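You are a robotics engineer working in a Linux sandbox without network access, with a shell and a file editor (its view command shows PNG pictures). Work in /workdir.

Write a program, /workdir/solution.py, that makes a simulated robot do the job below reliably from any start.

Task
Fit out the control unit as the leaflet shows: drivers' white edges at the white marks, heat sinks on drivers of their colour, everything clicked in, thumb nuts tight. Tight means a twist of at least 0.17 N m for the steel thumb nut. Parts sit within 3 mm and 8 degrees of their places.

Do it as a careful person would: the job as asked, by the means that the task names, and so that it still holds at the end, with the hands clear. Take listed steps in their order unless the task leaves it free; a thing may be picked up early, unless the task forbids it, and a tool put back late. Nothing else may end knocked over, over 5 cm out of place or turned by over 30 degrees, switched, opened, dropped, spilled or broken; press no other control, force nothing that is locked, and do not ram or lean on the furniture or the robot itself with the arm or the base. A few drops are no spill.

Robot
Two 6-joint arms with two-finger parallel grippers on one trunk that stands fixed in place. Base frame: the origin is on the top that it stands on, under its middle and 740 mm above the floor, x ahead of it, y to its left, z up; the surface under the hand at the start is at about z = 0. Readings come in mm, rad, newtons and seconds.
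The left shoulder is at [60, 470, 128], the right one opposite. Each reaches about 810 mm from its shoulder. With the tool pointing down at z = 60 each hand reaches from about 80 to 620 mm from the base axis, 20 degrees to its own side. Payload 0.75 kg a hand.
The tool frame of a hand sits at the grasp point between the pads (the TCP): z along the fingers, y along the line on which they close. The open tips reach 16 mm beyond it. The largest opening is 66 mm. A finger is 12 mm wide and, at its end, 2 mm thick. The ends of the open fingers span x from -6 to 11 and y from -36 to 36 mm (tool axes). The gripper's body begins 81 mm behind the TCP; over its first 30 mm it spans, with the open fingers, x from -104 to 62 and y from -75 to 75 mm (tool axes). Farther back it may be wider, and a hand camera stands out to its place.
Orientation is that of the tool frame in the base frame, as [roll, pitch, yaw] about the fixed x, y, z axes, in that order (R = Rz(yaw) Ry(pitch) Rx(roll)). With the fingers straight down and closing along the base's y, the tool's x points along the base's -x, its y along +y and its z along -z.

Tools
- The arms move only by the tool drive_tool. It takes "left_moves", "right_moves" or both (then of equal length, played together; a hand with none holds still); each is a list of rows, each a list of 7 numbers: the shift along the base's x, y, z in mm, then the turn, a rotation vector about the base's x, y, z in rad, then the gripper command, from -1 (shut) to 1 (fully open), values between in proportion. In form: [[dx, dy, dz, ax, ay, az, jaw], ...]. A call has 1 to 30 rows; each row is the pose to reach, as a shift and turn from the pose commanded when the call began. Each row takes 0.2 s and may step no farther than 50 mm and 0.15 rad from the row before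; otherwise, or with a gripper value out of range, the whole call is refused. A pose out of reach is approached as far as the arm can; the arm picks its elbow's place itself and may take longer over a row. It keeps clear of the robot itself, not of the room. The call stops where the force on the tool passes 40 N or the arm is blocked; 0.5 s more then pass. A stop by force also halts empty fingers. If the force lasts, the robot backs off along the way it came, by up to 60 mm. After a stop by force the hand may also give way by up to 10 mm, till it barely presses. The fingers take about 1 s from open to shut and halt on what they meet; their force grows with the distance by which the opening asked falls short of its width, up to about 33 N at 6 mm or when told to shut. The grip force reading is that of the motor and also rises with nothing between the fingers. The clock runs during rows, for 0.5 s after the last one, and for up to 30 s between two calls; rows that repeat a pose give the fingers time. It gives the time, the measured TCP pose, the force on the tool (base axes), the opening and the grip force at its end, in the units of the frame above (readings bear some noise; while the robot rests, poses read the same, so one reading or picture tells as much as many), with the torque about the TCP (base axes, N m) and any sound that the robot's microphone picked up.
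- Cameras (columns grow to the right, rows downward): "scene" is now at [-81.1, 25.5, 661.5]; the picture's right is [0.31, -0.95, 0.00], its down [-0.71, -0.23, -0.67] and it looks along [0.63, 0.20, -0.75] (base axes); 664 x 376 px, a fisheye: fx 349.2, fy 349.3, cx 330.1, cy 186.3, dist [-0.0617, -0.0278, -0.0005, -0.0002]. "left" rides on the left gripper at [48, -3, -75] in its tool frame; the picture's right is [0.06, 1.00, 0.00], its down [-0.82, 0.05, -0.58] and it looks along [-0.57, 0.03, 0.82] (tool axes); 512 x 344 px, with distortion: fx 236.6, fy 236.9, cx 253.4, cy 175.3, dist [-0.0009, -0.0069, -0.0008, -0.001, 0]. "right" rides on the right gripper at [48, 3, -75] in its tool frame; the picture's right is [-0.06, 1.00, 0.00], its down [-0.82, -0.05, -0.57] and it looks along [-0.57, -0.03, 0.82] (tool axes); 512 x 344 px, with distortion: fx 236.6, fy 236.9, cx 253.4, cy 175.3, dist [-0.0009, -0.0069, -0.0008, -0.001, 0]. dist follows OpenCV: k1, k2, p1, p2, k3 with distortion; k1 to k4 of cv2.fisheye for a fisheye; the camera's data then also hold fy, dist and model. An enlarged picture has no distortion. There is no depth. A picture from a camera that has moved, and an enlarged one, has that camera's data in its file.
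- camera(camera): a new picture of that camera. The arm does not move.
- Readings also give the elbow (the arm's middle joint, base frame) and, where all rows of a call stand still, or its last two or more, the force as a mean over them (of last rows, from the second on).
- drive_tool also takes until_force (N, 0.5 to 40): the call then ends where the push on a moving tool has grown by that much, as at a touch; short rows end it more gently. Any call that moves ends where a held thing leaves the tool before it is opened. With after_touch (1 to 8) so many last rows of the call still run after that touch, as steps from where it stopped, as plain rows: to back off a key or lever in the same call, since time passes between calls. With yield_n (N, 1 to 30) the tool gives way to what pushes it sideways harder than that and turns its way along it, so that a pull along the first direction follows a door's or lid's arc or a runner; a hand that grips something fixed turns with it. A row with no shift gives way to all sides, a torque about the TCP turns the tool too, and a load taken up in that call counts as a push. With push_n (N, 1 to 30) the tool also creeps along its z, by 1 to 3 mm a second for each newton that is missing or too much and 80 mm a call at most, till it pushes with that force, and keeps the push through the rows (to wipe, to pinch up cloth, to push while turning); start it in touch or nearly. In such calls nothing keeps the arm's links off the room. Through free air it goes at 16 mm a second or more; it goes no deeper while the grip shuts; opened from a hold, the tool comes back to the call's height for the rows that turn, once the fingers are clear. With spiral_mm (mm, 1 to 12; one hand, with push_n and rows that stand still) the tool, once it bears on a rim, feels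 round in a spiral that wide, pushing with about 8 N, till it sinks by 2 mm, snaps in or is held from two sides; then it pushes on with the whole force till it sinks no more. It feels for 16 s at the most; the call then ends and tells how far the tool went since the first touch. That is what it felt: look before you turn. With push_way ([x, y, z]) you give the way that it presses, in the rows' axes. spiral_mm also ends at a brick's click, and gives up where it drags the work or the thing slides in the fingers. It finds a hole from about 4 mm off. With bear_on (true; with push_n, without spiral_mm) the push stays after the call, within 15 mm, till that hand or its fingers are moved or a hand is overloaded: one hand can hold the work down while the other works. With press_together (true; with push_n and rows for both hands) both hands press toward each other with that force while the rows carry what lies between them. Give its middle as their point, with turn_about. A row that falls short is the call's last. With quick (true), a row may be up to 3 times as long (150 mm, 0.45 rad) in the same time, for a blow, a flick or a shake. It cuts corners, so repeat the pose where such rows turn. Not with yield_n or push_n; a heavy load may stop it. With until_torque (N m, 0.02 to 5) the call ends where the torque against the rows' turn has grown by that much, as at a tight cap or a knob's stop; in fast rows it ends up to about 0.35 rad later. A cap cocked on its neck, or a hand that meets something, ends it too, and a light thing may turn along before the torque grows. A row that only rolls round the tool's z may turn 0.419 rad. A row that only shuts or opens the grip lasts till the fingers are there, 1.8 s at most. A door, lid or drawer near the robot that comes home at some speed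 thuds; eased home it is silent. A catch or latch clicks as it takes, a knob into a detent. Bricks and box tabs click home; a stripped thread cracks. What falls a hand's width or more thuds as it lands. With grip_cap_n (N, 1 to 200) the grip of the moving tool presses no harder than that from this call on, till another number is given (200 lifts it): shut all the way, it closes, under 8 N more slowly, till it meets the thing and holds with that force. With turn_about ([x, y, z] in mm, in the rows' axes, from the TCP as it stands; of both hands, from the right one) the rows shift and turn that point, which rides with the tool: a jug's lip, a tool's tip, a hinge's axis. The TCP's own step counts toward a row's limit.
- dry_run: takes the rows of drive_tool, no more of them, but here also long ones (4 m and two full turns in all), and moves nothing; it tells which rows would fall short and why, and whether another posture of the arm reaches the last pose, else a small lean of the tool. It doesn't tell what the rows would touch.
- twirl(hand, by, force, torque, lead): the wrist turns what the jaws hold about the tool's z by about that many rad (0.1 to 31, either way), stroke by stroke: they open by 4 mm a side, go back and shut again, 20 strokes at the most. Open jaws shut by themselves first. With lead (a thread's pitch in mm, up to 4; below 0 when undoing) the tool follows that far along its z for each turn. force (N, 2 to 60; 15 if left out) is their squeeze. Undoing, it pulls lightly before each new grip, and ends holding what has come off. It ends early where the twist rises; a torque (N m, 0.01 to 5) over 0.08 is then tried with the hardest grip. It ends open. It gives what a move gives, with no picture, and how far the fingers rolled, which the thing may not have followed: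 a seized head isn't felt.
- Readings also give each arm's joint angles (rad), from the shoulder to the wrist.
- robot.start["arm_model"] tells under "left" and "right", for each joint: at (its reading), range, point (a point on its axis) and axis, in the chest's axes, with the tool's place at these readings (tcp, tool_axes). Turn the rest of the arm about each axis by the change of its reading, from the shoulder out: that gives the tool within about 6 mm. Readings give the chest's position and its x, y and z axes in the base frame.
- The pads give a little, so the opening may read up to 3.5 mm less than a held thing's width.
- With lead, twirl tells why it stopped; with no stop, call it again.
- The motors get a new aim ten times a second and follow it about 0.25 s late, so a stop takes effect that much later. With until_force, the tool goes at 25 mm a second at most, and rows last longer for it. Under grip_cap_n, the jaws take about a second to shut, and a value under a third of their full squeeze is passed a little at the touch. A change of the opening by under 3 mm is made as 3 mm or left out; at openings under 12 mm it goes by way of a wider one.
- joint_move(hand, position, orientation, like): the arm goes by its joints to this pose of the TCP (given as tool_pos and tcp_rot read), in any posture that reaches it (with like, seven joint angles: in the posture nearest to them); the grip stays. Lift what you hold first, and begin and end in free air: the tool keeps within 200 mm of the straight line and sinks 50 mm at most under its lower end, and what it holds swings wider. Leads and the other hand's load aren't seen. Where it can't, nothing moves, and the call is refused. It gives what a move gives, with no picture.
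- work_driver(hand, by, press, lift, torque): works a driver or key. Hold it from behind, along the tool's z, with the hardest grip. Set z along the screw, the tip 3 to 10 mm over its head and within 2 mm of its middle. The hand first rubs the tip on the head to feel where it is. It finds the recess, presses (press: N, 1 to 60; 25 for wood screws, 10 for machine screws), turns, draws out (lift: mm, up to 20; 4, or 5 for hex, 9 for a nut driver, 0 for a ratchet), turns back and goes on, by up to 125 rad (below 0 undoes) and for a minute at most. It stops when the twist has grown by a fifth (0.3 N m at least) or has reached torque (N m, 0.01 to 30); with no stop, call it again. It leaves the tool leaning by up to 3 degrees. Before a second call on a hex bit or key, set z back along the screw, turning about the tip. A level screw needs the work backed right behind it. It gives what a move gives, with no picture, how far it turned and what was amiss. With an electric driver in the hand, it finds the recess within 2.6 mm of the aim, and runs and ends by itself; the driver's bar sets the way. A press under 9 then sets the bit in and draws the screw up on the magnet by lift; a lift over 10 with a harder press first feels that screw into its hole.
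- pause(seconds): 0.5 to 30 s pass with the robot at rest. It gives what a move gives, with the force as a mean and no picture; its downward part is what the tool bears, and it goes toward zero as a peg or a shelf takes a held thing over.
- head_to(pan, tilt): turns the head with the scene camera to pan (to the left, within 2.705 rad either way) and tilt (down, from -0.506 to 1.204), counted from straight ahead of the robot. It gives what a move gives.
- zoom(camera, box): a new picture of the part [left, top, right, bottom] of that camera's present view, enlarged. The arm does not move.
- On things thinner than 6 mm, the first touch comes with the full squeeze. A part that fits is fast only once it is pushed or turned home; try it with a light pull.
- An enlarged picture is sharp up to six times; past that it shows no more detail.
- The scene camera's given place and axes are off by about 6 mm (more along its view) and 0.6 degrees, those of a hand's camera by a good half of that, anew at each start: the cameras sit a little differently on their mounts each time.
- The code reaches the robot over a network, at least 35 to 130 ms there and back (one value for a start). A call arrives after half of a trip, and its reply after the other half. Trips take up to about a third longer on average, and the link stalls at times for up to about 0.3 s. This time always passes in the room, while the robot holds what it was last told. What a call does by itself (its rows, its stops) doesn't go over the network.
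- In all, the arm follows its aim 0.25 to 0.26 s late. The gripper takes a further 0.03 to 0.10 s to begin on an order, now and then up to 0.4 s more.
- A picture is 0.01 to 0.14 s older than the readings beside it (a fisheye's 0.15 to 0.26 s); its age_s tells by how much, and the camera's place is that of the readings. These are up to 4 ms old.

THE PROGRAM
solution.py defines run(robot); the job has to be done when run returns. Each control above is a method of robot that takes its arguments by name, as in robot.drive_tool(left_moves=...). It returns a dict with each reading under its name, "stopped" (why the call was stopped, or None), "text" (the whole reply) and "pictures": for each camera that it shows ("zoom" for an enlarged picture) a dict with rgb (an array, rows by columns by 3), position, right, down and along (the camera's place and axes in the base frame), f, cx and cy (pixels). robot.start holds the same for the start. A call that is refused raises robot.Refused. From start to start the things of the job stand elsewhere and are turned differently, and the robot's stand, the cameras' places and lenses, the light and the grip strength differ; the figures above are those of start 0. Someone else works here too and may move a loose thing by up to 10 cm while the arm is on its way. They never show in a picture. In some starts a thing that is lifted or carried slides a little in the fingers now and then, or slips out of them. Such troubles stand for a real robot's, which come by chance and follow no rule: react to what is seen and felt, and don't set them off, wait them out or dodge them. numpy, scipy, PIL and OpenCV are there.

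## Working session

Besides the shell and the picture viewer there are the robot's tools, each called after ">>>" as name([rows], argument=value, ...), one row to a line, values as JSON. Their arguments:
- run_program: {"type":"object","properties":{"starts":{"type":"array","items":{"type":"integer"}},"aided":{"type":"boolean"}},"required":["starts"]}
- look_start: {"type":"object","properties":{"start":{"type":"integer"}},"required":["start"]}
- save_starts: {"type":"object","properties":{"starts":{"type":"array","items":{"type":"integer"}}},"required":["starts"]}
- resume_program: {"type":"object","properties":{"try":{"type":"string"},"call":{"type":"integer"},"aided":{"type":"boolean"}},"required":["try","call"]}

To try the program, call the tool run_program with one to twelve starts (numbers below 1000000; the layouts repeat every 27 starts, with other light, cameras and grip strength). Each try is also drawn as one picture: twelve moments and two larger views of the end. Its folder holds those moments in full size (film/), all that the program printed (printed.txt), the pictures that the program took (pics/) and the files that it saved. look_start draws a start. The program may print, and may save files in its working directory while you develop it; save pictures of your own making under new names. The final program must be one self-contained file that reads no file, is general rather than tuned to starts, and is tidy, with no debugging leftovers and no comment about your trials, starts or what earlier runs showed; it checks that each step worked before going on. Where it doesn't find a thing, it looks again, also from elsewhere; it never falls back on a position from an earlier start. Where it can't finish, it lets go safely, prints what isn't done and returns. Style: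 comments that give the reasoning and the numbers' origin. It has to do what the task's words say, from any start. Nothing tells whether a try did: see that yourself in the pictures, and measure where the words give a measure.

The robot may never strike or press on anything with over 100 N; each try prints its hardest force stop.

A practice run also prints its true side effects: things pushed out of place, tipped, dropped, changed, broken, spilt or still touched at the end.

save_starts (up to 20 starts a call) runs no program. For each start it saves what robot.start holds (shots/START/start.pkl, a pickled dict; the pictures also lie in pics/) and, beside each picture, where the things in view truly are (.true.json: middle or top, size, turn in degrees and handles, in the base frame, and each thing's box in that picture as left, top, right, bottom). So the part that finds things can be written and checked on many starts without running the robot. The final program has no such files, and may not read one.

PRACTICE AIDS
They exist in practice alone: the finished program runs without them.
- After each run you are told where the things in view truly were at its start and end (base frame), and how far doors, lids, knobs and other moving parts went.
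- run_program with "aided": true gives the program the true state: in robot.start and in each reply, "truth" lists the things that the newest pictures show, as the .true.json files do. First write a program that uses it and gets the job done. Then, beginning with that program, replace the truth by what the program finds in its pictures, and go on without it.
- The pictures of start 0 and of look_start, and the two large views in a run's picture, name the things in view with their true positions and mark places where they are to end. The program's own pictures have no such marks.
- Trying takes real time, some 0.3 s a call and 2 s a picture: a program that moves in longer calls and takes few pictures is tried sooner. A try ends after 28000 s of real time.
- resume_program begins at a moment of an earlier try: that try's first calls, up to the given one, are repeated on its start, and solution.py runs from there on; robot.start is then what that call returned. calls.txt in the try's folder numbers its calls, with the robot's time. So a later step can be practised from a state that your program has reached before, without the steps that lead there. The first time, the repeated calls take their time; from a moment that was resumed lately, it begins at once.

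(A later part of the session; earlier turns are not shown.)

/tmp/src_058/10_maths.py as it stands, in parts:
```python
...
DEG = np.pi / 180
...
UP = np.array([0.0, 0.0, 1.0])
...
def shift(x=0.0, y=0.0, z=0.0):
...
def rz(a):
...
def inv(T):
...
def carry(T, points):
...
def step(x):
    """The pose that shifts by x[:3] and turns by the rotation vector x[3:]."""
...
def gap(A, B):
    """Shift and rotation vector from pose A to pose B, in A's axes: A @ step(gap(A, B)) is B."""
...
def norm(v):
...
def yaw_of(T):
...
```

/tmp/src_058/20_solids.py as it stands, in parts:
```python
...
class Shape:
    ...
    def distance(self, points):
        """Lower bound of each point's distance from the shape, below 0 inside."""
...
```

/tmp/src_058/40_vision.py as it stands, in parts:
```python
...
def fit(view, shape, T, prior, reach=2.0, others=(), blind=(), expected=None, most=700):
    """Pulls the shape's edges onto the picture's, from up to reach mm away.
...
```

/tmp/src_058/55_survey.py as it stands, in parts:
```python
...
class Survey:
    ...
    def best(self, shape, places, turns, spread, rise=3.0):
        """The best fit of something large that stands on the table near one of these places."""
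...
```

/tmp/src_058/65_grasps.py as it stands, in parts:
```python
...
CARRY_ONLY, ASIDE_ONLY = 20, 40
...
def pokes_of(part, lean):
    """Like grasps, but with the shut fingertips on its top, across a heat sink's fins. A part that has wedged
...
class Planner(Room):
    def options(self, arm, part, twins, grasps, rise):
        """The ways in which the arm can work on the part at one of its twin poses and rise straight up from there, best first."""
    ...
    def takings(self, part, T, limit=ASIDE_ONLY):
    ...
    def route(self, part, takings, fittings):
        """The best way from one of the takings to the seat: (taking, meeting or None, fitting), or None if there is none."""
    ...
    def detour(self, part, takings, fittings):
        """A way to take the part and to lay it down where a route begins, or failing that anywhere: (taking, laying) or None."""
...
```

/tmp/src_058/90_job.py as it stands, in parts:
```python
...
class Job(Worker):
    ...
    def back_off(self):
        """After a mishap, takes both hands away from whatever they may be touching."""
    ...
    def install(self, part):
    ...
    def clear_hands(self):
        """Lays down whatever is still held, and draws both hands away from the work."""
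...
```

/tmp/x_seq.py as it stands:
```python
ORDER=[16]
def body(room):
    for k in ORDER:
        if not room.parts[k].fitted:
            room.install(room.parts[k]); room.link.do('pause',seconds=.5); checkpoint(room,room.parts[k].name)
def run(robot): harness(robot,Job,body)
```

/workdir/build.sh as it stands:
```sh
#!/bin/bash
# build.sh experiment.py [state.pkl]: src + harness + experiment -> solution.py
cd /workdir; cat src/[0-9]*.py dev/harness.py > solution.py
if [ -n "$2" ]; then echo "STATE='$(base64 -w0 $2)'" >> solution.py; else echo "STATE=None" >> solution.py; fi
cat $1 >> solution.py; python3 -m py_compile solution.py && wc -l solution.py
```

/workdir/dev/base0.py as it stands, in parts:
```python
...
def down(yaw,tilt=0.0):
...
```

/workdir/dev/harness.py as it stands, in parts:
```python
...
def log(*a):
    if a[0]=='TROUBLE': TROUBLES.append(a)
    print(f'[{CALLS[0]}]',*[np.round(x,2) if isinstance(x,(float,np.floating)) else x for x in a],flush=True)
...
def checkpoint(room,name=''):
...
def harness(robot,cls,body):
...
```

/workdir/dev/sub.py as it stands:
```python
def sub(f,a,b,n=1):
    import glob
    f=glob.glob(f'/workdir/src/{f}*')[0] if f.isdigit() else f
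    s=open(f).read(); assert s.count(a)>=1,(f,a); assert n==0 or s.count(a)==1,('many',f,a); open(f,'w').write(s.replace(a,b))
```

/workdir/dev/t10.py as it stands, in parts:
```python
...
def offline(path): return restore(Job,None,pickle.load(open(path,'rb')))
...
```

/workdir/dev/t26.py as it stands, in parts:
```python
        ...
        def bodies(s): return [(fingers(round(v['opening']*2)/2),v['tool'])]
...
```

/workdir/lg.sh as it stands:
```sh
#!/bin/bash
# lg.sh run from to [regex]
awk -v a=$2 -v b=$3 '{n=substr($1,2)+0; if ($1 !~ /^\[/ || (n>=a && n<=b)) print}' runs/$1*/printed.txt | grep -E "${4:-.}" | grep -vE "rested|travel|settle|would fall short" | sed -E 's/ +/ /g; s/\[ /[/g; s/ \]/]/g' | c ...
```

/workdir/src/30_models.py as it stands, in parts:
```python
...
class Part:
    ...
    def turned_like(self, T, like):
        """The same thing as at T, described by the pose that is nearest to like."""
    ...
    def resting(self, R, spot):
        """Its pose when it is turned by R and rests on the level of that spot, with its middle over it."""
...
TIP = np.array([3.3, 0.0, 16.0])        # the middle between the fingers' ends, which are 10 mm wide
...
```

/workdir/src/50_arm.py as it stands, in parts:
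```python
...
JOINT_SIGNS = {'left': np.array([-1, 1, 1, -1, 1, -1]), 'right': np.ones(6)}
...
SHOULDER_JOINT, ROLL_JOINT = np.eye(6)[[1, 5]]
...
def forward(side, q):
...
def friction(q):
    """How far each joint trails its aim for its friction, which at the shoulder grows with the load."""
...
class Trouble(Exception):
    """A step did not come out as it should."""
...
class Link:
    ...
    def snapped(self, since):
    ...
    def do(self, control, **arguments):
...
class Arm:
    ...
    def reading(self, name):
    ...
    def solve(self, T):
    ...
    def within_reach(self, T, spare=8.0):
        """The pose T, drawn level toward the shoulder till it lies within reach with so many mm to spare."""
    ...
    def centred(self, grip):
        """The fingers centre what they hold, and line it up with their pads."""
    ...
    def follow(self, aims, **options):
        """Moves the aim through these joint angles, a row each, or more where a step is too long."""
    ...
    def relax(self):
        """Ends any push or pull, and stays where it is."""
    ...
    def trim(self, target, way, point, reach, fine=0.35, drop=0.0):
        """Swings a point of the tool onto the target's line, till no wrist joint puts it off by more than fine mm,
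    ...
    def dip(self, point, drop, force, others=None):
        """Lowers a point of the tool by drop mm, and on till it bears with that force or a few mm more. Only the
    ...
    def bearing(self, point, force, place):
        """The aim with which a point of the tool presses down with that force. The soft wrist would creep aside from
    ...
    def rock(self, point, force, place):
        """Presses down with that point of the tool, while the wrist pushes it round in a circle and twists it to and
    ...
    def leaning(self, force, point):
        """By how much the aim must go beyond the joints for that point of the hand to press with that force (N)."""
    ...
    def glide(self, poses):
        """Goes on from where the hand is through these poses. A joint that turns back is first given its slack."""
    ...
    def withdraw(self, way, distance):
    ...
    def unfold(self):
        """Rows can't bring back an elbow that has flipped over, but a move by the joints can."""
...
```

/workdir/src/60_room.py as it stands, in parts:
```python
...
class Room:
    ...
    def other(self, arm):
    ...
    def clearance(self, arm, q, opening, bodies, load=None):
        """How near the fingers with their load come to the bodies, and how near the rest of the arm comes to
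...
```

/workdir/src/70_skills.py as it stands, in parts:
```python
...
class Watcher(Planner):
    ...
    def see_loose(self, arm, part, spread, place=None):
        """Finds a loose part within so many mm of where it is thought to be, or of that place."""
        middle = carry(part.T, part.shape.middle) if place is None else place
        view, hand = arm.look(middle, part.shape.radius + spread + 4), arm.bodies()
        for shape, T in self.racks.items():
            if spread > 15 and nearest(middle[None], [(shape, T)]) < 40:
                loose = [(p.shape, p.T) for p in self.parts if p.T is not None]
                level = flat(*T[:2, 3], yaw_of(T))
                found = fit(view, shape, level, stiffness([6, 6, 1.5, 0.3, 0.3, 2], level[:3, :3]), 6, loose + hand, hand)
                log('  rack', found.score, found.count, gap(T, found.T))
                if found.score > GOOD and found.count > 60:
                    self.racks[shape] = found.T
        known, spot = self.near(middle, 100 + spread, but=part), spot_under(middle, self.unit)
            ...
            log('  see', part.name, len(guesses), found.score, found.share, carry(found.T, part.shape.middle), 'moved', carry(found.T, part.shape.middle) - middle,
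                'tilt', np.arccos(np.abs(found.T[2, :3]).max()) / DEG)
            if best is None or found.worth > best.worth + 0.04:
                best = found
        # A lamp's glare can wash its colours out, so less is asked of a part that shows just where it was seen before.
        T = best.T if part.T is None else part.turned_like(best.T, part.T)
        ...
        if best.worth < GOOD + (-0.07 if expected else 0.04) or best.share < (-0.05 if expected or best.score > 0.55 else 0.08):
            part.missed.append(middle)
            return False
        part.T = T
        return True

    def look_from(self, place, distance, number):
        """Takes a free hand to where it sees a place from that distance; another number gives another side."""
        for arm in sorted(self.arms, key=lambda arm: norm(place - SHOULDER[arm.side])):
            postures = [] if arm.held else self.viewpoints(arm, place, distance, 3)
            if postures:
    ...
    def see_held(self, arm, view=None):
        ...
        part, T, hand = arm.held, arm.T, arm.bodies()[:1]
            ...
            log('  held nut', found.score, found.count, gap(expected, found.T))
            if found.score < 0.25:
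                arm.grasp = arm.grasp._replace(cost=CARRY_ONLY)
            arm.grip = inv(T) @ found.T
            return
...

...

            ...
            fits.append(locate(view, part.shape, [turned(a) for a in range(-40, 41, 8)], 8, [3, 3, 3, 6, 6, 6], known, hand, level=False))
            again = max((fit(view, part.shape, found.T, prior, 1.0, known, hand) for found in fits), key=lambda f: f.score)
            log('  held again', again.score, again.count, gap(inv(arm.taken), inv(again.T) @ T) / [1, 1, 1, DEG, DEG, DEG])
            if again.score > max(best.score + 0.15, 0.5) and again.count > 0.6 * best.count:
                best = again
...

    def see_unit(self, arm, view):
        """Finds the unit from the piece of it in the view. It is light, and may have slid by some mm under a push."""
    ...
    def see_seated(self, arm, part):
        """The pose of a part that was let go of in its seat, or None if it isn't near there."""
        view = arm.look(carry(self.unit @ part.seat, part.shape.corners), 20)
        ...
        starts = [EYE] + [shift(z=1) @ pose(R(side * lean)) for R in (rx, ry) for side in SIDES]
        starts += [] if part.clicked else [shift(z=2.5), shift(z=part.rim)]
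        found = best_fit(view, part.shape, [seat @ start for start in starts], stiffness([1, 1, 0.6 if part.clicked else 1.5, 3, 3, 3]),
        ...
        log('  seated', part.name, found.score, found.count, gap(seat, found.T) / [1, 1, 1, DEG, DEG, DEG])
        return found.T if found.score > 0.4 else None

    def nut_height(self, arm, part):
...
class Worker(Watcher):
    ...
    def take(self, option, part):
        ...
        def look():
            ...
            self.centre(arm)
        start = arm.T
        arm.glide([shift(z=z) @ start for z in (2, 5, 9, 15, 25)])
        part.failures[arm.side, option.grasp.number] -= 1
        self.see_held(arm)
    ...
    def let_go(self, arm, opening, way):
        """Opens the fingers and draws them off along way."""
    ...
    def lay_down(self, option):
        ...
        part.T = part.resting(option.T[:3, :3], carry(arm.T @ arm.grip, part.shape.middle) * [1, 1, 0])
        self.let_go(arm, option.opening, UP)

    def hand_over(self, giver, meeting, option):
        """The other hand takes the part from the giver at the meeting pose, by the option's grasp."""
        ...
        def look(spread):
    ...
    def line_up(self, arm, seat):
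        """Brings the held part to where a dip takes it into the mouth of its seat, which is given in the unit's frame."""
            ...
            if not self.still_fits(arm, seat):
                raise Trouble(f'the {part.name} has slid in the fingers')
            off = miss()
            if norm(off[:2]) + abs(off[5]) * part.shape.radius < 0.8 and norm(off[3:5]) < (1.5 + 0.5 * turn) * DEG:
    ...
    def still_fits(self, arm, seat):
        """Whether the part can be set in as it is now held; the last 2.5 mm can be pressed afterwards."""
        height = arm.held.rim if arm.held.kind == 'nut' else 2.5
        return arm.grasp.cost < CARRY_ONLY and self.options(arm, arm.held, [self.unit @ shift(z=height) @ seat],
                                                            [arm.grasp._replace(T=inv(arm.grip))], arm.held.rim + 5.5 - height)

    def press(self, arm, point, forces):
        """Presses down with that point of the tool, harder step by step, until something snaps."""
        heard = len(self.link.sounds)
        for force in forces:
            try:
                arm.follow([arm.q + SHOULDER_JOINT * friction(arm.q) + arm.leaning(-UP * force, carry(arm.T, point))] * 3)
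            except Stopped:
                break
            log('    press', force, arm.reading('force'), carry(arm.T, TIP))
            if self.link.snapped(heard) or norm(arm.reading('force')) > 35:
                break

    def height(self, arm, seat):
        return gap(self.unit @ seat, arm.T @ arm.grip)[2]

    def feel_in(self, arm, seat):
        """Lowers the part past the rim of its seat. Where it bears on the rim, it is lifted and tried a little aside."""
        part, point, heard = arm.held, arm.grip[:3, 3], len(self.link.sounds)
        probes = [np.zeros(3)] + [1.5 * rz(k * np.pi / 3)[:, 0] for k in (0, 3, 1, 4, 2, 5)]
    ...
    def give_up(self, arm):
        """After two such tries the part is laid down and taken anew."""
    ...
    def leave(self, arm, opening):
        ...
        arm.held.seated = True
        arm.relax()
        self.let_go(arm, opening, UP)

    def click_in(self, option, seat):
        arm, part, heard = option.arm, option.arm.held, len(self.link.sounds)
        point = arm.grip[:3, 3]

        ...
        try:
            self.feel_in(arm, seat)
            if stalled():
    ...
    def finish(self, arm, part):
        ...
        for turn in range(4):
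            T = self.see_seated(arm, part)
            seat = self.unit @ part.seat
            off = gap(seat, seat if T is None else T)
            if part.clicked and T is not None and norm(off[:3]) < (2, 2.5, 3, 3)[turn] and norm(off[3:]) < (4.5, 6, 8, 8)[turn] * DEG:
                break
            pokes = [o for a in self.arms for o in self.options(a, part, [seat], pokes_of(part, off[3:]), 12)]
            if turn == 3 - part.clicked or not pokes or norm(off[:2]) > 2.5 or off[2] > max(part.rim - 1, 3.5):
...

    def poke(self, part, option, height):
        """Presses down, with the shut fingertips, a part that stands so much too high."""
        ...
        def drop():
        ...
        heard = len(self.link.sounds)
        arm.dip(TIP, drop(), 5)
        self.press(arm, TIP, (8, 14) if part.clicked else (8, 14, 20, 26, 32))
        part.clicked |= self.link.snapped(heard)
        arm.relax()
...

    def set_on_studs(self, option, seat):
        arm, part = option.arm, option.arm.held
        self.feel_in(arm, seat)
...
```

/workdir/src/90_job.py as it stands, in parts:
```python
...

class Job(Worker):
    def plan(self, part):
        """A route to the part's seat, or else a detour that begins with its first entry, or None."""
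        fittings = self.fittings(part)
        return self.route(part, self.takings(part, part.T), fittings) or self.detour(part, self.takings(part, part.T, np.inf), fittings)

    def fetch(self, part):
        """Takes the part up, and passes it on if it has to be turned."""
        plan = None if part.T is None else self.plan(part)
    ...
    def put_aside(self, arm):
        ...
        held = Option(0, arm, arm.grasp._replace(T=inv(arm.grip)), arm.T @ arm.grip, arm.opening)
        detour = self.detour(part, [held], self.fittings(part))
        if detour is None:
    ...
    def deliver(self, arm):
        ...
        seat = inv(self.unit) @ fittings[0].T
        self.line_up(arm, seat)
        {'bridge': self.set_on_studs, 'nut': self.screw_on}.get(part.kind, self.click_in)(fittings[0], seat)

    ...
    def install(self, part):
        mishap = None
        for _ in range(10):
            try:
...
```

```bash
cd /workdir; cat > /tmp/e2.py <<'EOF'
exec(open('dev/sub.py').read())
# (j) a part that stands in its own seat; an upright fuse
sub('70', '''        view, hand = arm.look(middle, part.shape.radius + spread + 4), arm.bodies()
''', '''        if norm((middle - carry(self.unit @ part.seat, part.shape.middle))[:2]) < 8 and part.kind != 'nut':
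            found = self.see_seated(arm, part)
            if found.score > 0.55:
                part.T = found.T
                return True
        view, hand = arm.look(middle, part.shape.radius + spread + 4), arm.bodies()
''')
sub('70', '''            part.missed.append(middle)
            return False
        part.T = T
''', '''            part.missed.append(middle)
            return False
        if part.kind == 'fuse' and T[2, 2] > 0.8 and not propped:
            # From above, a fuse that stands on its blades shows its direction but hardly its distance.
            eye, top = view.T[:3, 3], carry(T, UP * part.shape.high[2])
            top = eye + (top - eye) * (eye[2] - part.shape.high[2] - part.rim) / (eye - top)[2]
            T = part.resting(rz(yaw_of(T)), top * [1, 1, 0])
        part.T = T
''')
# (f)
sub('70', '''            if found.score < 0.25:
                arm.grasp = arm.grasp._replace(cost=CARRY_ONLY)
''', '''            # One that sits askew shows less than 0.4 of its edges; but so may any in a poor light.
            if found.score < 0.43 - 0.1 * part.doubts:
                arm.grasp, part.doubts = arm.grasp._replace(cost=CARRY_ONLY), part.doubts + 1
''')
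sub('70', '''            again = max((fit(view, part.shape, found.T, prior, 1.0, known, hand) for found in fits), key=lambda f: f.score)
''', '''            again = max((fit(view, part.shape, T @ arm.centred(inv(T) @ found.T), prior, 1.0, known, hand) for found in fits),
                        key=lambda f: f.score)
            turn = norm(gap(expected, part.turned_like(again.T, expected))[3:]) / DEG
''')
sub('70', "if again.score > max(best.score + 0.15, 0.5) and", "if again.score > max(best.score + 0.15 + 0.005 * turn, 0.5) and")
# (i)
sub('70', '''        """The pose of a part that was let go of in its seat, or None if it isn't near there."""''', '''        """Finds a part that was let go of in its seat."""''')
sub('70', "[shift(z=2.5), shift(z=part.rim)]", "[shift(z=2.5), shift(z=min(part.rim, 5))]")
sub('70', "        return found.T if found.score > 0.4 else None\n", "        return found\n")
sub('70', '''        start = arm.T
        arm.glide([shift(z=z) @ start for z in (2, 5, 9, 15, 25)])
''', '''        arm.withdraw(UP, 25)
''')
sub('70', '''        start = arm.T
        arm.glide([shift(*way * d) @ start for d in (2, 5, 9, 15, 25, 40, 40)])
''', '''        arm.withdraw(way, 40)
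''')
sub('70', '''        self.let_go(arm, option.opening, UP)

    def hand_over''', '''        part.detours += 1
        self.let_go(arm, option.opening, UP)

    def hand_over''')
sub('70', '''                raise Trouble(f'the {part.name} has slid in the fingers')
''', '''                self.give_up(arm, 'has slid in the fingers')
''')
# (g)
sub('70', '''        height = arm.held.rim if arm.held.kind == 'nut' else 2.5
        return arm.grasp.cost < CARRY_ONLY and self.options(arm, arm.held, [self.unit @ shift(z=height) @ seat],
                                                            [arm.grasp._replace(T=inv(arm.grip))], arm.held.rim + 5.5 - height)
''', '''        part, meant = arm.held, inv(arm.grasp.T)
        height = part.rim if part.kind == 'nut' else 2.5
        T = self.unit @ shift(z=height) @ seat
        return (arm.grasp.cost < CARRY_ONLY and norm(gap(meant, part.turned_like(arm.grip, meant))[3:]) < 12 * DEG
                and self.clearance(arm, arm.solve(T @ inv(arm.grip)), arm.opening, self.bodies())[0] > 0
                and self.options(arm, part, [T], [arm.grasp._replace(T=inv(arm.grip))], part.rim + 5.5 - height))
''')
sub('70', '''        heard = len(self.link.sounds)
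        for force in forces:
            try:
                arm.follow([arm.q + SHOULDER_JOINT * friction(arm.q) + arm.leaning(-UP * force, carry(arm.T, point))] * 3)
            except Stopped:
                break
            log('    press', force, arm.reading('force'), carry(arm.T, TIP))
            if self.link.snapped(heard) or norm(arm.reading('force')) > 35:
                break
''', '''        heard, place = len(self.link.sounds), carry(arm.T, point)
        for force in forces:
            try:
                arm.follow([arm.bearing(point, force, place)] * 3)
            except Stopped:
                break
            log('    press', force, arm.reading('force'), carry(arm.T, TIP))
            if self.link.snapped(heard) or norm(arm.reading('force')) > 35 or norm((carry(arm.T, point) - place)[:2]) > 3.5:
                break
''')
s=open('src/70_skills.py').read()
a=s.index("    def feel_in(self"); b=s.index("    def poke(self")
s=s[:a]+'''    def give_up(self, arm, reason):
        """The part is to be laid down and taken anew."""
        arm.grasp = arm.grasp._replace(cost=CARRY_ONLY)
        raise Trouble(f'the {arm.held.name} {reason}')

    def refused(self, arm):
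        """The part is to be tried again, and after every third time taken anew."""
        arm.held.refusals += 1
        if arm.held.refusals % 3 == 0:
            self.give_up(arm, 'does not go in')
        raise Trouble(f'the {arm.held.name} has not gone in')

    def leave(self, arm, opening):
        """Lets go of a part in its seat."""
        arm.held.seated = True
        arm.relax()
        self.let_go(arm, opening, UP)

    def walk_in(self, arm, seat):
        """Lowers a part into its socket, whose funnels end about 3 mm above the seat and whose catch is 2 mm above it."""
        part, point, level = arm.held, arm.grip[:3, 3], 2.6

        def above(height):
            log('  height', gap(self.unit @ seat, arm.T @ arm.grip) / [1, 1, 1, DEG, DEG, DEG], arm.reading('force'))
            return part.rim and self.height(arm, seat) > height and not self.link.snapped(part.heard)

        arm.dip(point, max(self.height(arm, seat) - part.rim, 0), 4)
        place = carry(arm.T, point)
        for force in (6, 8):
            if above(level):
                arm.dip(point, 0, force)
        if above(part.rim + 3):
            self.give_up(arm, 'is not held as it seems')
        # Pins bind in a funnel rather than slide down it; rocking walks them down.
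        for force in (8, 8, 10, 10, 12, 12, 14):
            if not above(level):
                break
            if self.astray(arm, seat) > 2.5:
                # Either it has slid off the socket, or its pins have dragged the unit along.
                self.see_unit(arm, arm.look(carry(self.unit @ seat, UP * part.rim), part.shape.radius + 25))
                if self.astray(arm, seat) > 3.5:
                    self.refused(arm)
                place, level = carry(arm.T, point), 3.7
            if self.height(arm, seat) > level:
                arm.rock(point, force, place)
        if not self.link.snapped(part.heard):
            self.press(arm, point, (8, 13, 18) if self.height(arm, seat) > 4 else (8, 13, 18, 22, 26))
        # Once its pins are in, lifting it would lift the unit: then it is rather pressed home afterwards.
        if above(min(4, part.rim - 1.4)):
            self.refused(arm)

    def click_in(self, option, seat):
        arm, part = option.arm, option.arm.held
        part.heard = len(self.link.sounds)
        try:
            self.walk_in(arm, seat)
        except Trouble:
            if not self.link.snapped(part.heard):
                raise
        part.seated = True
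        log('  sounds', self.link.sounds[part.heard:])
        self.leave(arm, option.opening)
        self.finish(arm, part)

    def finish(self, arm, part):
        """Checks a part that was left in its seat, and presses it home if it has not clicked or is not level."""
        for turn in range(4):
            part.clicked = self.link.snapped(part.heard)
            found = self.see_seated(arm, part)
            seat, seen = self.unit @ part.seat, found.score > 0.4
            off = gap(seat, found.T if seen else seat)
            home = seen and norm(off[:3]) < (2, 2.5, 3, 3)[turn] and norm(off[3:]) < (4.5, 6, 8, 8)[turn] * DEG
            hopeless = norm(off[:2]) > 2.5 or off[2] > max(part.rim - 1, 3.5) or (found.score < 0.3 and not part.clicked)
            if (part.clicked and home) or hopeless or turn == 3 - part.clicked:
                break
            pokes = [option for hand in self.arms for option in self.options(hand, part, [seat], pokes_of(part, off[3:]), 12)]
            if pokes:
                arm = self.poke(part, min(pokes, key=lambda option: option.cost + 1.5 * (option.arm is not arm)), min(off[2], 4))
        # What has clicked holds fast. What has sunk past the catch under three full pushes has clicked unheard.
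        part.fitted = self.link.snapped(part.heard) or bool(turn == 3 and home and part.rim and off[2] < 1)
        if not part.fitted:
            part.seated, part.T = False, seat @ step(off)
            raise Trouble(f'the {part.name} has not clicked in')

'''+s[b:]
open('src/70_skills.py','w').write(s)
sub('70', '''        return gap(self.unit @ seat, arm.T @ arm.grip)[2]
''', '''        return gap(self.unit @ seat, arm.T @ arm.grip)[2]

    def astray(self, arm, seat):
        return norm(gap(self.unit @ seat, arm.T @ arm.grip)[:2])
''')
sub('70', '''        heard = len(self.link.sounds)
        arm.dip(TIP, drop(), 5)
        self.press(arm, TIP, (8, 14) if part.clicked else (8, 14, 20, 26, 32))
        part.clicked |= self.link.snapped(heard)
''', '''        arm.dip(TIP, drop(), 5)
        self.press(arm, TIP, (8, 14) if self.link.snapped(part.heard) else (8, 14, 20, 26, 32))
''')
sub('70', '''    def set_on_studs(self, option, seat):
''', '''    def feel_on(self, arm, seat):
        """Lowers the bridge or a nut past the studs' tops. Where it bears on them, it is lifted and tried a little aside."""
        part, point = arm.held, arm.grip[:3, 3]
        probes = [np.zeros(3)] + [1.5 * rz(k * np.pi / 3)[:, 0] for k in (0, 3, 1, 4, 2, 5)]
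        # A nut's depth in the fingers is unsure, so a first touch beside the hole finds the stud's top.
        probes, top = ([4 * np.eye(3)[arm.grasp.axis], probes[0], *probes], -np.inf) if part.kind == 'nut' else (probes, part.rim)

        def astray():
            # A nut that bears on one side of its stud slides off it, and sinks beside it.
            return self.astray(arm, seat) * (part.kind == 'nut')

        def below(level):
            log('  height', gap(self.unit @ seat, arm.T @ arm.grip) / [1, 1, 1, DEG, DEG, DEG], arm.reading('force'))
            return self.height(arm, seat) < level and astray() < 4

        for k, probe in enumerate(probes):
            if k and norm(gap(self.unit @ seat, arm.T @ arm.grip)[3:5]) > 4 * DEG:
                break
            for _ in range(4):
                if k and self.height(arm, seat) < top + 1.5:
                    arm.dip(point, self.height(arm, seat) - top - 4, 0)
            if probe.any() or k:
                arm.trim(self.unit @ seat @ shift(*probe) @ shift(z=part.rim) @ inv(arm.grip), -UP, point, part.shape.radius, 0.3,
                         self.height(arm, seat) - part.rim)
            arm.dip(point, max(self.height(arm, seat) - part.rim, 0), 4)
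            if not below(top - 1.8):
                arm.dip(point, 0, 6)
            if below(top - 1.8):
                return
            touch = self.height(arm, seat)
            if top > -np.inf and astray() < 2.2:
                arm.rock(point, 8, carry(arm.T, point))
                if below(touch - 1):
                    return
            top = max(top, touch)
        self.give_up(arm, 'does not go on')

    def set_on_studs(self, option, seat):
''')
sub('70', "self.feel_in(arm, seat)", "self.feel_on(arm, seat)", 0)
sub('70', '''        T = self.see_seated(arm, part)
        seat = self.unit @ part.seat
        part.fitted = T is not None and np.abs(carry(inv(seat) @ T, part.shape.corners) - part.shape.corners).max() < 3
        if not part.fitted:
            part.seated, part.T = False, seat if T is None else T
''', '''        found = self.see_seated(arm, part)
        seat, seen = self.unit @ part.seat, found.score > 0.4
        part.fitted = seen and np.abs(carry(inv(seat) @ found.T, part.shape.corners) - part.shape.corners).max() < 3
        if not part.fitted:
            part.seated, part.T = False, found.T if seen else seat
''')
# ---- 90_job
sub('90', '''        fittings = self.fittings(part)
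        return self.route(''', '''        fittings = self.best_fittings(part)
        return self.route(''')
sub('90', '''class Job(Worker):
''', '''class Job(Worker):
    def best_fittings(self, part):
        """Under a tilted hand, the flat blades of a fuse or a relay wedge. So that is only tried when detours have not helped."""
        fittings = self.fittings(part)
        margin = 1.5 + 3 * max(part.detours - 1, 0) if part.kind in ('fuse', 'relay') else np.inf
        return [option for option in fittings if option.cost < fittings[0].cost + margin]

''')
sub('90', "self.detour(part, [held], self.fittings(part))", "self.detour(part, [held], self.best_fittings(part))")
sub('90', '''        self.line_up(arm, seat)
''', '''        # How it sits along the pads is the least sure, so after a refusal it is tried a little to one side and the other.
        self.line_up(arm, seat @ shift(*np.eye(3)[1 - arm.grasp.axis] * (0, 1.2, -1.2)[part.refusals % 3]))
''')
sub('90', '''            arm.relax()
            if arm.T[2, 3] < 230:
                start = arm.T
                way = UP if arm.held else -start[:3, 2]
                arm.glide([shift(*way * d) @ start for d in (3, 8, 15, 30, 30)])
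''', '''            arm.unfold()
            arm.relax()
            if arm.T[2, 3] < 230:
                arm.withdraw(UP if arm.held else -arm.T[:3, 2], 30)
''')
sub('90', "for _ in range(10):", "for _ in range(16):")
EOF
python3 /tmp/e2.py; grep -n "see_seated\|give_up\|clicked" src/*.py | cut -c1-170; sed -n 1,30p dev/t26.py; cat dev/mkstate.py | head -30
```

```text
src/30_models.py:120:        self.seated = self.clicked = self.fitted = False        # it was left in its seat; it snapped; it was checked there
src/70_skills.py:19:            found = self.see_seated(arm, part)
src/70_skills.py:169:    def see_seated(self, arm, part):
src/70_skills.py:176:        starts += [] if part.clicked else [shift(z=2.5), shift(z=min(part.rim, 5))]
src/70_skills.py:177:        found = best_fit(view, part.shape, [seat @ start for start in starts], stiffness([1, 1, 0.6 if part.clicked else 1.5, 3, 3, 3]),
src/70_skills.py:370:                self.give_up(arm, 'has slid in the fingers')
src/70_skills.py:402:    def give_up(self, arm, reason):
src/70_skills.py:411:            self.give_up(arm, 'does not go in')
src/70_skills.py:434:            self.give_up(arm, 'is not held as it seems')
src/70_skills.py:467:        """Checks a part that was left in its seat, and presses it home if it has not clicked or is not level."""
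src/70_skills.py:469:            part.clicked = self.link.snapped(part.heard)
src/70_skills.py:470:            found = self.see_seated(arm, part)
src/70_skills.py:474:            hopeless = norm(off[:2]) > 2.5 or off[2] > max(part.rim - 1, 3.5) or (found.score < 0.3 and not part.clicked)
src/70_skills.py:475:            if (part.clicked and home) or hopeless or turn == 3 - part.clicked:
src/70_skills.py:480:        # What has clicked holds fast. What has sunk past the catch under three full pushes has clicked unheard.
src/70_skills.py:484:            raise Trouble(f'the {part.name} has not clicked in')
src/70_skills.py:540:        self.give_up(arm, 'does not go on')
src/70_skills.py:553:        found = self.see_seated(arm, part)
# replay see_loose: run:call:part:spread[:x,y,z]   (place given => part.T unknown)
exec(open('/workdir/dev/t10.py').read().split("if __name__")[0])
C={}
def setup(run,call):
    D=C[run]=C.get(run) or load_views('/workdir/runs/'+run)
    v=[v for v in D['views'] if v['call']==int(call)][-1]
    f=max((f for f in glob.glob(f'/workdir/runs/{run}/state_*.pkl') if int(f.split('_')[-1][:-4])<=int(call)),key=lambda f:int(f.split('_')[-1][:-4]))
    room=offline(f); room.unit=v['unit']; view=view_of(v)
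    class A:
        def look(s,*a): return view
        def bodies(s): return [(fingers(round(v['opening']*2)/2),v['tool'])]
    return room,A(),view
if __name__=='__main__':
  ims=[]
  for a in sys.argv[1:]:
    run,call,k,spread,*X=a.split(':'); room,arm,view=setup(run,call); part=room.parts[int(k)]
    place=np.array(eval(X[0]),float) if X else None
    if X: part.T=None
    t=time.time(); print(a); ok=room.see_loose(arm,part,float(spread),place); print('   ->',ok,round(time.time()-t,1),'s')
    ims.append(label(crop(view,place if part.T is None else carry(part.T,part.shape.middle),32,[(part.shape,part.T)] if ok else [],300),a[:22]))
  grid(ims,4)
# mkstate.py run call -> /tmp/st.pkl : the state at a look, from the checkpoint before it and the recorded moves and views
exec(open('/workdir/dev/common.py').read())
run,call='/workdir/runs/'+sys.argv[1],int(sys.argv[2])
n=max(k for k in (int(f.split('_')[-1][:-4]) for f in glob.glob(run+'/state_*.pkl')) if k<=call)
d=pickle.load(open(f'{run}/state_{n}.pkl','rb')); D=pickle.load(open(run+'/dev.pkl','rb')); d['call']=call
v=[v for v in D['views'] if v['call']<=call][-1]; d['unit']=v['unit']
for a in d['arms']:
    m=[m for m in D['moves'] if m[0]<=call and m[1]==a['side']][-1]; a['aim'],a['lead']=m[2],m[4]; a['bias']=np.zeros(6); a['rests']=1
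    if v['side']==a['side'] and v['held'] is not None:
        a['held'],a['grip'],a['taken'],a['jaw']=v['held'],v['grip'],v['grip'],-1.0; d['parts'][v['held']]['T']=None
        a['grasp']=tuple(min((g for g in grasps_of(parts_in_order()[v['held']].kind) if g.cost<CARRY_ONLY),key=lambda g:norm(gap(g.T,inv(v['grip']))*[1,1,1,30,30,30])))
    elif v['side']==a['side']: a['jaw']=v['opening']/33-1
pickle.dump(d,open('/tmp/st.pkl','wb')); print(n,[(a['side'],a['held']) for a in d['arms']])
```

```bash
cd /workdir; cat > /tmp/e3.py <<'EOF'
exec(open('dev/sub.py').read())
sub('70', '''    def leave(self, arm, opening):
        """Lets go of a part in its seat."""
        arm.held.seated = True
        arm.relax()
        self.let_go(arm, opening, UP)
''', '''    def leave(self, option, part):
        """Lets go of a part in its seat."""
        part.seated = True
        option.arm.relax()
        self.let_go(option.arm, option.opening, UP)
''')
sub('70', '''        part.seated = True
        log('  sounds', self.link.sounds[part.heard:])
        self.leave(arm, option.opening)''', '''        log('  sounds', self.link.sounds[part.heard:])
        self.leave(option, part)''')
sub('70', "self.leave(arm, option.opening)", "self.leave(option, part)")
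EOF
python3 /tmp/e3.py; grep -n -A12 "^def offline" dev/t10.py; ls runs/058_start10/state_* | tr '\n' ' '
cat > dev/t36.py <<'EOF'
# plans for fuses and relay with and without the filter
exec(open('/workdir/dev/t10.py').read().split("if __name__")[0])
for s in sys.argv[2:]:
    fs=sorted(glob.glob(f'/workdir/runs/{sys.argv[1]}_start{s}/state_*.pkl'),key=lambda f:int(f.split('_')[-1][:-4]))
    out=[]
    for f in fs[8:12]:
        room=offline(f); part=next(p for p in room.parts if not p.fitted)
        if part.T is None or part.kind not in('fuse','relay'): continue
        t=''
        for d in (9,0):
            part.detours=d; F=room.best_fittings(part); r=room.route(part,room.takings(part,part.T),F)
            t+=' -' if r is None else f" {'h' if r[1] is not None else 'd'}{r[2].grasp.cost/0.12:.0f}"
        out.append(f'{part.kind}[{F[0].grasp.cost/0.12:.0f},{len(F)}]'+t)
    print(s,' | '.join(out),flush=True)
EOF
time python3 dev/t36.py 058 10 11 12 13 14 15 16 17 18 19 28 35
```

```text
6:def offline(path): return restore(Job,None,pickle.load(open(path,'rb')))
7-if __name__=='__main__':
8-    room=offline('runs/020_start1/state_80.pkl')
9-    for k in (0,4,8,11,12,14,15,17):
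10-        part=room.parts[k]; t=time.time(); fit_=[o for a in room.arms for o in room.fittings(a,part)]; line=f'{part.kind} {len(fit_)} {time.time()-t:.1f}s:'
11-        for name,R in (('up',np.eye(3)),('x',ry(np.pi/2)),('y',rx(np.pi/2)),('down',rx(np.pi))):
12-            t=time.time(); res=[room.route(part,part.resting(rz(yaw)@R,(130,y)),fit_) for yaw in (0,.8,1.6,2.4) for y in (-20,)]
13-            line+=f' {name} '+''.join('-' if r is None else 'd' if r[1] is None else 'h' for r in res)+f' {(time.time()-t)/4:.1f}s'
14-        print(line,flush=True)
runs/058_start10/state_1031.pkl runs/058_start10/state_1069.pkl runs/058_start10/state_1231.pkl runs/058_start10/state_1329.pkl runs/058_start10/state_1367.pkl runs/058_start10/state_194.pkl runs/058_start10/state_225.pkl runs/058_start10/state_257.pkl runs/058_start10/state_423.pkl runs/058_start10/state_452.pkl runs/058_start10/state_483.pkl runs/058_start10/state_516.pkl runs/058_start10/state_548.pkl runs/058_start10/state_607.pkl runs/058_start10/state_672.pkl runs/058_start10/state_747.pkl runs/058_start10/state_80.pkl runs/058_start10/state_917.pkl runs/058_start10/state_973.pkl 10 fuse[0,12] h0 h0 | fuse[0,12] h0 h0 | fuse[0,12] - - | relay[0,12] h0 h0
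11 fuse[0,12] h0 h0 | fuse[0,14] h0 h0 | fuse[0,14] h0 h0 | relay[0,12] h0 h0
12 fuse[0,10] h0 h0 | fuse[0,10] h0 h0 | fuse[0,12] - - | relay[0,10] h0 h0
13 fuse[0,8] h0 h0 | fuse[0,6] h0 h0 | fuse[0,8] h0 h0 | relay[0,8] h0 h0
14 fuse[0,24] h0 h0 | fuse[0,24] h0 h0 | fuse[0,24] - - | relay[0,20] h0 h0
15 fuse[0,6] h0 h0 | fuse[0,6] h0 h0 | fuse[0,6] h0 h0 | relay[0,8] - -
16 fuse[0,12] h0 h0 | fuse[0,14] h0 h0 | fuse[0,12] h0 h0 | relay[0,12] h0 h0
17 fuse[0,20] h0 h0 | fuse[0,24] h0 h0 | fuse[0,24] h0 h0 | relay[0,24] h0 h0
18 fuse[0,8] h0 h0 | fuse[0,8] h0 h0 | fuse[0,8] h0 h0 | relay[0,8] h24 -
19 fuse[0,12] h24 - | fuse[0,12] - - | fuse[0,12] h16 - | relay[0,12] h16 h0
28 fuse[0,8] h0 h0 | fuse[0,8] h0 h0 | fuse[0,8] h0 h0
35 fuse[0,12] - - | fuse[0,12] - - | fuse[8,14] d8 d8 | fuse[8,14] d8 d8
real	1m9.657s
user	1m8.355s
sys	0m0.197s
```

```bash
cd /workdir; W=150 ./lg.sh 058_start18 838 860 '^\[' | grep -vE "trim|before|miss|unit |rack" | head -20; cat seq.sh; cat dev/x_seq.py 2>/dev/null | head; python3 dev/mkstate.py 058_start18 847
cat > dev/x_unf.py <<'EOF'
def body(room):
    room.link.do('pause',seconds=.5)
    for a in room.arms: log(a.side,a.q,a.T[:3,3],a.held and a.held.name)
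    room.back_off()
    for a in room.arms: log(a.side,a.q,a.T[:3,3])
    part=next(p for p in room.parts if not p.fitted); room.install(part); checkpoint(room,part.name); room.clear_hands()
def run(robot): harness(robot,Job,body)
EOF
./build.sh dev/x_unf.py /tmp/st.pkl
```

```text
[838] press 13 [1.6, 5.6, 15.2] [312.62 128.85 66.14]
[839] press 18 [-1.8, -1.1, 12.5] [311.98 127.05 64.91]
[840] press 22 [-1.8, -2.1, 14.1] [311.87 125.52 64.9]
[841] press 26 [-2.1, -3.9, 17.3] [311.77 121.85 64.46]
[841] sounds []
[845] seated white relay 0.76 643 [-0.24 -1.32 3.32 10.76 -2.22 1.67]
[848] TROUBLE the right arm has fallen short
[851] TROUBLE the right arm has fallen short
[854] TEXT ['ar as the arm can: row 1 (row 1: joint 2, 3 at its end (1 is at the shoulder); short by 16.0 mm and 0.017 rad)']
[854] TROUBLE the right arm has fallen short
[856] TEXT ['ar as the arm can: row 1 (row 1: joint 2, 3 at its end (1 is at the shoulder); short by 23.0 mm and 0.087 rad)']
[856] TROUBLE the right arm has fallen short
[859] TROUBLE the right arm has fallen short
#!/bin/bash
# seq.sh "order" [state]
cd /workdir; (echo "ORDER=$1"; cat dev/x_seq.py) > /tmp/x_seq.py; ./build.sh /tmp/x_seq.py $2
def body(room):
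    for k in ORDER:
        if not room.parts[k].fitted:
            room.install(room.parts[k]); room.link.do('pause',seconds=.5); checkpoint(room,room.parts[k].name)
def run(robot): harness(robot,Job,body)
788 [('left', None), ('right', None)]
2521 solution.py
```

```bash
cd /workdir; python3 dev/mkstate.py 058_start18 848; sed -i 's/part=next(p for p in room.parts if not p.fitted); room.install/part=next(p for p in room.parts if not p.fitted); part.seated=True; part.T=None; room.install/' dev/x_unf.py; ./build.sh dev/x_unf.py /tmp/st.pkl
```

```text
788 [('left', None), ('right', None)]
2521 solution.py
```

>>> resume_program(try="058_start18", call=848, aided=true)

```text
start 18: the program ran to its end; ended at 1243 s after 5 calls; force stops 1, the hardest at 41 N; side effects: none; picture: runs/061_start18/film.png
truly, at the start (base frame, mm): control unit middle [290.0, 161.0, 47.0], turned -2.0 degrees; fan bridge middle [491.0, 484.0, 7.0], turned 66.0 degrees; red motor driver middle [245.0, 410.0, 8.0], turned -49.0 degrees; green motor driver middle [204.0, 557.0, 7.0], turned 113.0 degrees; blue motor driver middle [150.0, 261.0, 7.0], turned 54.0 degrees; purple motor driver middle [120.0, 348.0, 7.0], turned -127.0 degrees; red heat sink middle [338.0, 411.0, 7.0], turned -111.0 degrees; green heat sink middle [352.0, 284.0, 7.0], turned -117.0 degrees; blue heat sink middle [385.0, 410.0, 7.0], turned -166.0 degrees; purple heat sink middle [380.0, 354.0, 7.0], turned 174.0 degrees; red blade fuse middle [79.0, -100.0, 3.0], turned -147.0 degrees; blue blade fuse middle [442.0, -80.0, 3.0], turned 168.0 degrees; yellow blade fuse middle [146.0, 96.0, 3.0], turned -50.0 degrees; relay middle [405.0, 43.0, 7.0], turned 137.0 degrees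; green terminal block middle [282.0, -147.0, 6.0], turned -25.0 degrees; orange terminal block middle [289.0, 35.0, 6.0], turned -142.0 degrees
truly, at the end (base frame, mm): control unit middle [291.0, 161.0, 47.0], turned -3.0 degrees; fan bridge middle [491.0, 484.0, 7.0], turned 66.0 degrees; red motor driver middle [238.0, 186.0, 52.0], turned -2.0 degrees; green motor driver middle [274.0, 184.0, 52.0], turned -3.0 degrees; blue motor driver middle [310.0, 182.0, 52.0], turned -3.0 degrees; red heat sink middle [239.0, 187.0, 65.0], turned 178.0 degrees; green heat sink middle [274.0, 185.0, 65.0], turned -2.0 degrees; blue heat sink middle [310.0, 184.0, 65.0], turned 177.0 degrees; purple heat sink middle [346.0, 182.0, 65.0], turned 177.0 degrees; red blade fuse middle [220.0, 135.0, 55.0], turned 177.0 degrees; blue blade fuse middle [243.0, 134.0, 55.0], turned 178.0 degrees; yellow blade fuse middle [266.0, 133.0, 55.0], turned 177.0 degrees; relay middle [293.0, 128.0, 63.0], turned 179.0 degrees; green terminal block middle [282.0, -147.0, 6.0], turned -25.0 degrees; orange terminal block middle [289.0, 35.0, 6.0], turned -142.0 degrees; steel thumb nut middle [275.0, -30.0, 7.0], turned 66.0 degrees
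[849] left [-0.01 -0.5   1.94 -0.07  1.68  0.64] [291.45 454.53 260.21] None
[849] right [ 1.19  1.14  0.03  0.11  1.47 -0.3 ] [317.99 139.83 133.4 ] None
[850]       rested [ 1.88 -0.14  0.43  0.01 -0.3   1.9 ] 2 [0. 0. 0. 0. 0. 0.]
[853] STOPPED drive_tool stopped in row 10 (right hand): the arm was blocked; the commanded pose is now the measured one
EXC ['File "solution.py", line 2394, in back_off', 'File "solution.py", line 1126, in withdraw', 'File "solution.py", line 1122, in glide', 'File "solution.py", line 2471, in follow', 'File "solution.py", line 995, in follow', 'File "solution.py", line 1007, in check', '<run_path>.Stopped: stopped in row 10 (right hand): the arm was blocked; the commanded pose is now the measured one']
[853] END real 4.93 cpu 1.4 sim 1243.3
```

```bash
cd /workdir; tail -8 runs/061_start18/calls.txt | cut -c1-700; python3 - <<'EOF'
import pickle,numpy as np
np.set_printoptions(precision=3,suppress=True)
D=pickle.load(open('runs/061_start18/dev.pkl','rb'))
for m in D['moves']: print(m[0],m[1],m[2],m[3],m[5])
EOF
ls runs/061_start18/film
```

```text
846 1231.4 s drive_tool
847 1232.6 s drive_tool
848 1235.0 s drive_tool
849 1236.6 s pause
850 1237.6 s drive_tool
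851 1239.0 s joint_move
852 1240.2 s drive_tool
853 1243.3 s drive_tool
850 left [-0.007 -0.5    1.936 -0.065  1.676  0.642] [-0.008 -0.5    1.936 -0.065  1.676  0.64 ] [-0.5, 0.8, 0.0]
852 right [ 1.192  1.124  0.24   0.117  1.595 -0.302] [ 1.192  1.105  0.03   0.113  1.785 -0.298] [0.5, 2.4, -2.6]
00_0s.png
01_51s.png
02_91s.png
03_152s.png
04_216s.png
05_297s.png
06_413s.png
07_568s.png
08_742s.png
09_914s.png
10_1067s.png
11_1243s.png
```

```bash
cd /workdir; cat > dev/x_unf2.py <<'EOF'
def body(room):
    room.link.do('pause',seconds=.5)
    a=room.arms[1]; log(a.q,room.link.last['right_joint angles'],room.link.last['right_tool_pos'],room.link.last['right_tcp_rot'])
    q=a.solve(a.within_reach(shift(z=60)@a.T,60)); T=forward(a.side,q)
    args=dict(hand=a.side, position=T[:3, 3].tolist(), orientation=Rotation.from_matrix(T[:3, :3]).as_euler('xyz').tolist(), like=np.insert(q * JOINT_SIGNS[a.side], 2, 0).tolist())
    log(q,args)
    r=room.link.do('joint_move',**args); log(a.q,r['text'][:900])
    r=room.link.do('pause',seconds=1); log(a.q)
def run(robot): harness(robot,Job,body)
EOF
./build.sh dev/x_unf2.py /tmp/st.pkl
```

```text
2523 solution.py
```

>>> resume_program(try="058_start18", call=848)

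```text
start 18: the program ran to its end; ended at 1237 s after 1 calls; force stops 0; side effects: none; picture: runs/062_start18/film.png
truly, at the start (base frame, mm): control unit middle [290.0, 161.0, 47.0], turned -2.0 degrees; fan bridge middle [491.0, 484.0, 7.0], turned 66.0 degrees; red motor driver middle [245.0, 410.0, 8.0], turned -49.0 degrees; green motor driver middle [204.0, 557.0, 7.0], turned 113.0 degrees; blue motor driver middle [150.0, 261.0, 7.0], turned 54.0 degrees; purple motor driver middle [120.0, 348.0, 7.0], turned -127.0 degrees; red heat sink middle [338.0, 411.0, 7.0], turned -111.0 degrees; green heat sink middle [352.0, 284.0, 7.0], turned -117.0 degrees; blue heat sink middle [385.0, 410.0, 7.0], turned -166.0 degrees; purple heat sink middle [380.0, 354.0, 7.0], turned 174.0 degrees; red blade fuse middle [79.0, -100.0, 3.0], turned -147.0 degrees; blue blade fuse middle [442.0, -80.0, 3.0], turned 168.0 degrees; yellow blade fuse middle [146.0, 96.0, 3.0], turned -50.0 degrees; relay middle [405.0, 43.0, 7.0], turned 137.0 degrees; green terminal block middle [282.0, -147.0, 6.0], turned -25.0 degrees; orange terminal block middle [289.0, 35.0, 6.0], turned -142.0 degrees
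truly, at the end (base frame, mm): control unit middle [291.0, 161.0, 47.0], turned -3.0 degrees; fan bridge middle [491.0, 484.0, 7.0], turned 66.0 degrees; red motor driver middle [238.0, 186.0, 52.0], turned -2.0 degrees; green motor driver middle [274.0, 184.0, 52.0], turned -3.0 degrees; blue motor driver middle [310.0, 182.0, 52.0], turned -3.0 degrees; purple motor driver middle [346.0, 181.0, 52.0], turned -2.0 degrees; red heat sink middle [239.0, 187.0, 65.0], turned 178.0 degrees; green heat sink middle [274.0, 185.0, 65.0], turned -2.0 degrees; blue heat sink middle [310.0, 184.0, 65.0], turned 177.0 degrees; purple heat sink middle [346.0, 182.0, 65.0], turned 177.0 degrees; red blade fuse middle [220.0, 135.0, 55.0], turned 177.0 degrees; blue blade fuse middle [243.0, 134.0, 55.0], turned 178.0 degrees; yellow blade fuse middle [266.0, 133.0, 55.0], turned 177.0 degrees; relay middle [293.0, 128.0, 63.0], turned 179.0 degrees; green terminal block middle [282.0, -147.0, 6.0], turned -25.0 degrees; orange terminal block middle [289.0, 35.0, 6.0], turned -142.0 degrees
EXC ['Traceback (most recent call last):', 'File "solution.py", line 2511, in harness', 'File "solution.py", line 2517, in body', 'File "solution.py", line 2452, in log', 'ValueError: The truth value of an array with more than one element is ambiguous. Use a.any() or a.all()']
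[849] END real 1.28 cpu 0.97 sim 1236.6
```

```bash
cd /workdir; sed -i "s/if a\[0\]=='TROUBLE'/if isinstance(a[0],str) and a[0]=='TROUBLE'/" dev/harness.py; ./build.sh dev/x_unf2.py /tmp/st.pkl
```

```text
2523 solution.py
```

>>> resume_program(try="058_start18", call=848)

```text
start 18: the program ran to its end; ended at 1240 s after 3 calls; force stops 0; side effects: none; picture: runs/063_start18/film.png
truly, at the start (base frame, mm): control unit middle [290.0, 161.0, 47.0], turned -2.0 degrees; fan bridge middle [491.0, 484.0, 7.0], turned 66.0 degrees; red motor driver middle [245.0, 410.0, 8.0], turned -49.0 degrees; green motor driver middle [204.0, 557.0, 7.0], turned 113.0 degrees; blue motor driver middle [150.0, 261.0, 7.0], turned 54.0 degrees; purple motor driver middle [120.0, 348.0, 7.0], turned -127.0 degrees; red heat sink middle [338.0, 411.0, 7.0], turned -111.0 degrees; green heat sink middle [352.0, 284.0, 7.0], turned -117.0 degrees; blue heat sink middle [385.0, 410.0, 7.0], turned -166.0 degrees; purple heat sink middle [380.0, 354.0, 7.0], turned 174.0 degrees; red blade fuse middle [79.0, -100.0, 3.0], turned -147.0 degrees; blue blade fuse middle [442.0, -80.0, 3.0], turned 168.0 degrees; yellow blade fuse middle [146.0, 96.0, 3.0], turned -50.0 degrees; relay middle [405.0, 43.0, 7.0], turned 137.0 degrees; green terminal block middle [282.0, -147.0, 6.0], turned -25.0 degrees; orange terminal block middle [289.0, 35.0, 6.0], turned -142.0 degrees
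truly, at the end (base frame, mm): control unit middle [291.0, 161.0, 47.0], turned -3.0 degrees; fan bridge middle [491.0, 484.0, 7.0], turned 66.0 degrees; red motor driver middle [238.0, 186.0, 52.0], turned -2.0 degrees; green motor driver middle [274.0, 184.0, 52.0], turned -3.0 degrees; blue motor driver middle [310.0, 182.0, 52.0], turned -3.0 degrees; purple motor driver middle [346.0, 181.0, 52.0], turned -2.0 degrees; red heat sink middle [239.0, 187.0, 65.0], turned 178.0 degrees; green heat sink middle [274.0, 185.0, 65.0], turned -2.0 degrees; blue heat sink middle [310.0, 184.0, 65.0], turned 177.0 degrees; purple heat sink middle [346.0, 182.0, 65.0], turned 177.0 degrees; red blade fuse middle [220.0, 135.0, 55.0], turned 177.0 degrees; blue blade fuse middle [243.0, 134.0, 55.0], turned 178.0 degrees; yellow blade fuse middle [266.0, 133.0, 55.0], turned 177.0 degrees; relay middle [293.0, 128.0, 63.0], turned 179.0 degrees; green terminal block middle [282.0, -147.0, 6.0], turned -25.0 degrees; orange terminal block middle [289.0, 35.0, 6.0], turned -142.0 degrees
[849] [ 1.19  1.14  0.03  0.11  1.47 -0.3 ] [1.192, 1.138, 0.0, 0.028, 0.113, 1.47, -0.3] [286.4, 160.3, 144.1] [-3.093, 0.517, -1.62]
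[849] [ 1.19  0.45  1.11  0.13  1.08 -0.36] {'hand': 'right', 'position': [253.70531938335927, 76.31483571531557, 203.22254554692063], 'orientation': [-3.0829067068871945, 0.5122527627110762, -1.6025997540956585], 'like': [1.1910238280247276, 0.44520327332180243, 0.0, 1.1114784775287738, 0.1267177182863417, 1.0841728656376124, -0.36324945685785437]}
[850] [ 1.19  1.14  0.03  0.12  1.56 -0.3 ] t: 1238.0
left_tool_pos: [271.5, 455.7, 260.9]
left_tcp_rot: [-3.109, 0.064, 2.489]
left_force: [1.5, -0.3, 1.1]
left_ft_torque: [0.01, 0.02, -0.01]
left_gripper_width: 39.9
left_gripper_force: 0.1
left_joint angles: [0.007, -0.501, 0.0, 1.937, 0.065, 1.676, -0.641]
left_elbow: [-32.1, 471.1, 420.0]
right_tool_pos: [279.4, 144.9, 136.4]
right_tcp_rot: [-3.124, 0.428, -1.622]
right_force: [0.4, -1.1, -4.2]
right_ft_torque: [0.17, -0.06, -0.03]
right_gripper_width: 0.0
right_gripper_force: 23.0
right_joint angles: [1.192, 1.136, 0.0, 0.03, 0.117, 1.564, -0.3]
right_elbow: [170.0, -194.1, 199.9]
chest position: [-0.1, -0.0, 127.9]
chest axes: [[1.0, 0.0, 0.0], [0.0, 1.0, 0.0], [0.0, 0.0, 1.0]]
head pan, tilt: [0.0, 1.0]
stops so far: 1, the hardest at 41 N
[851] [ 1.19  1.14  0.03  0.12  1.57 -0.3 ]
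[851] END real 3.44 cpu 0.99 sim 1239.6
```

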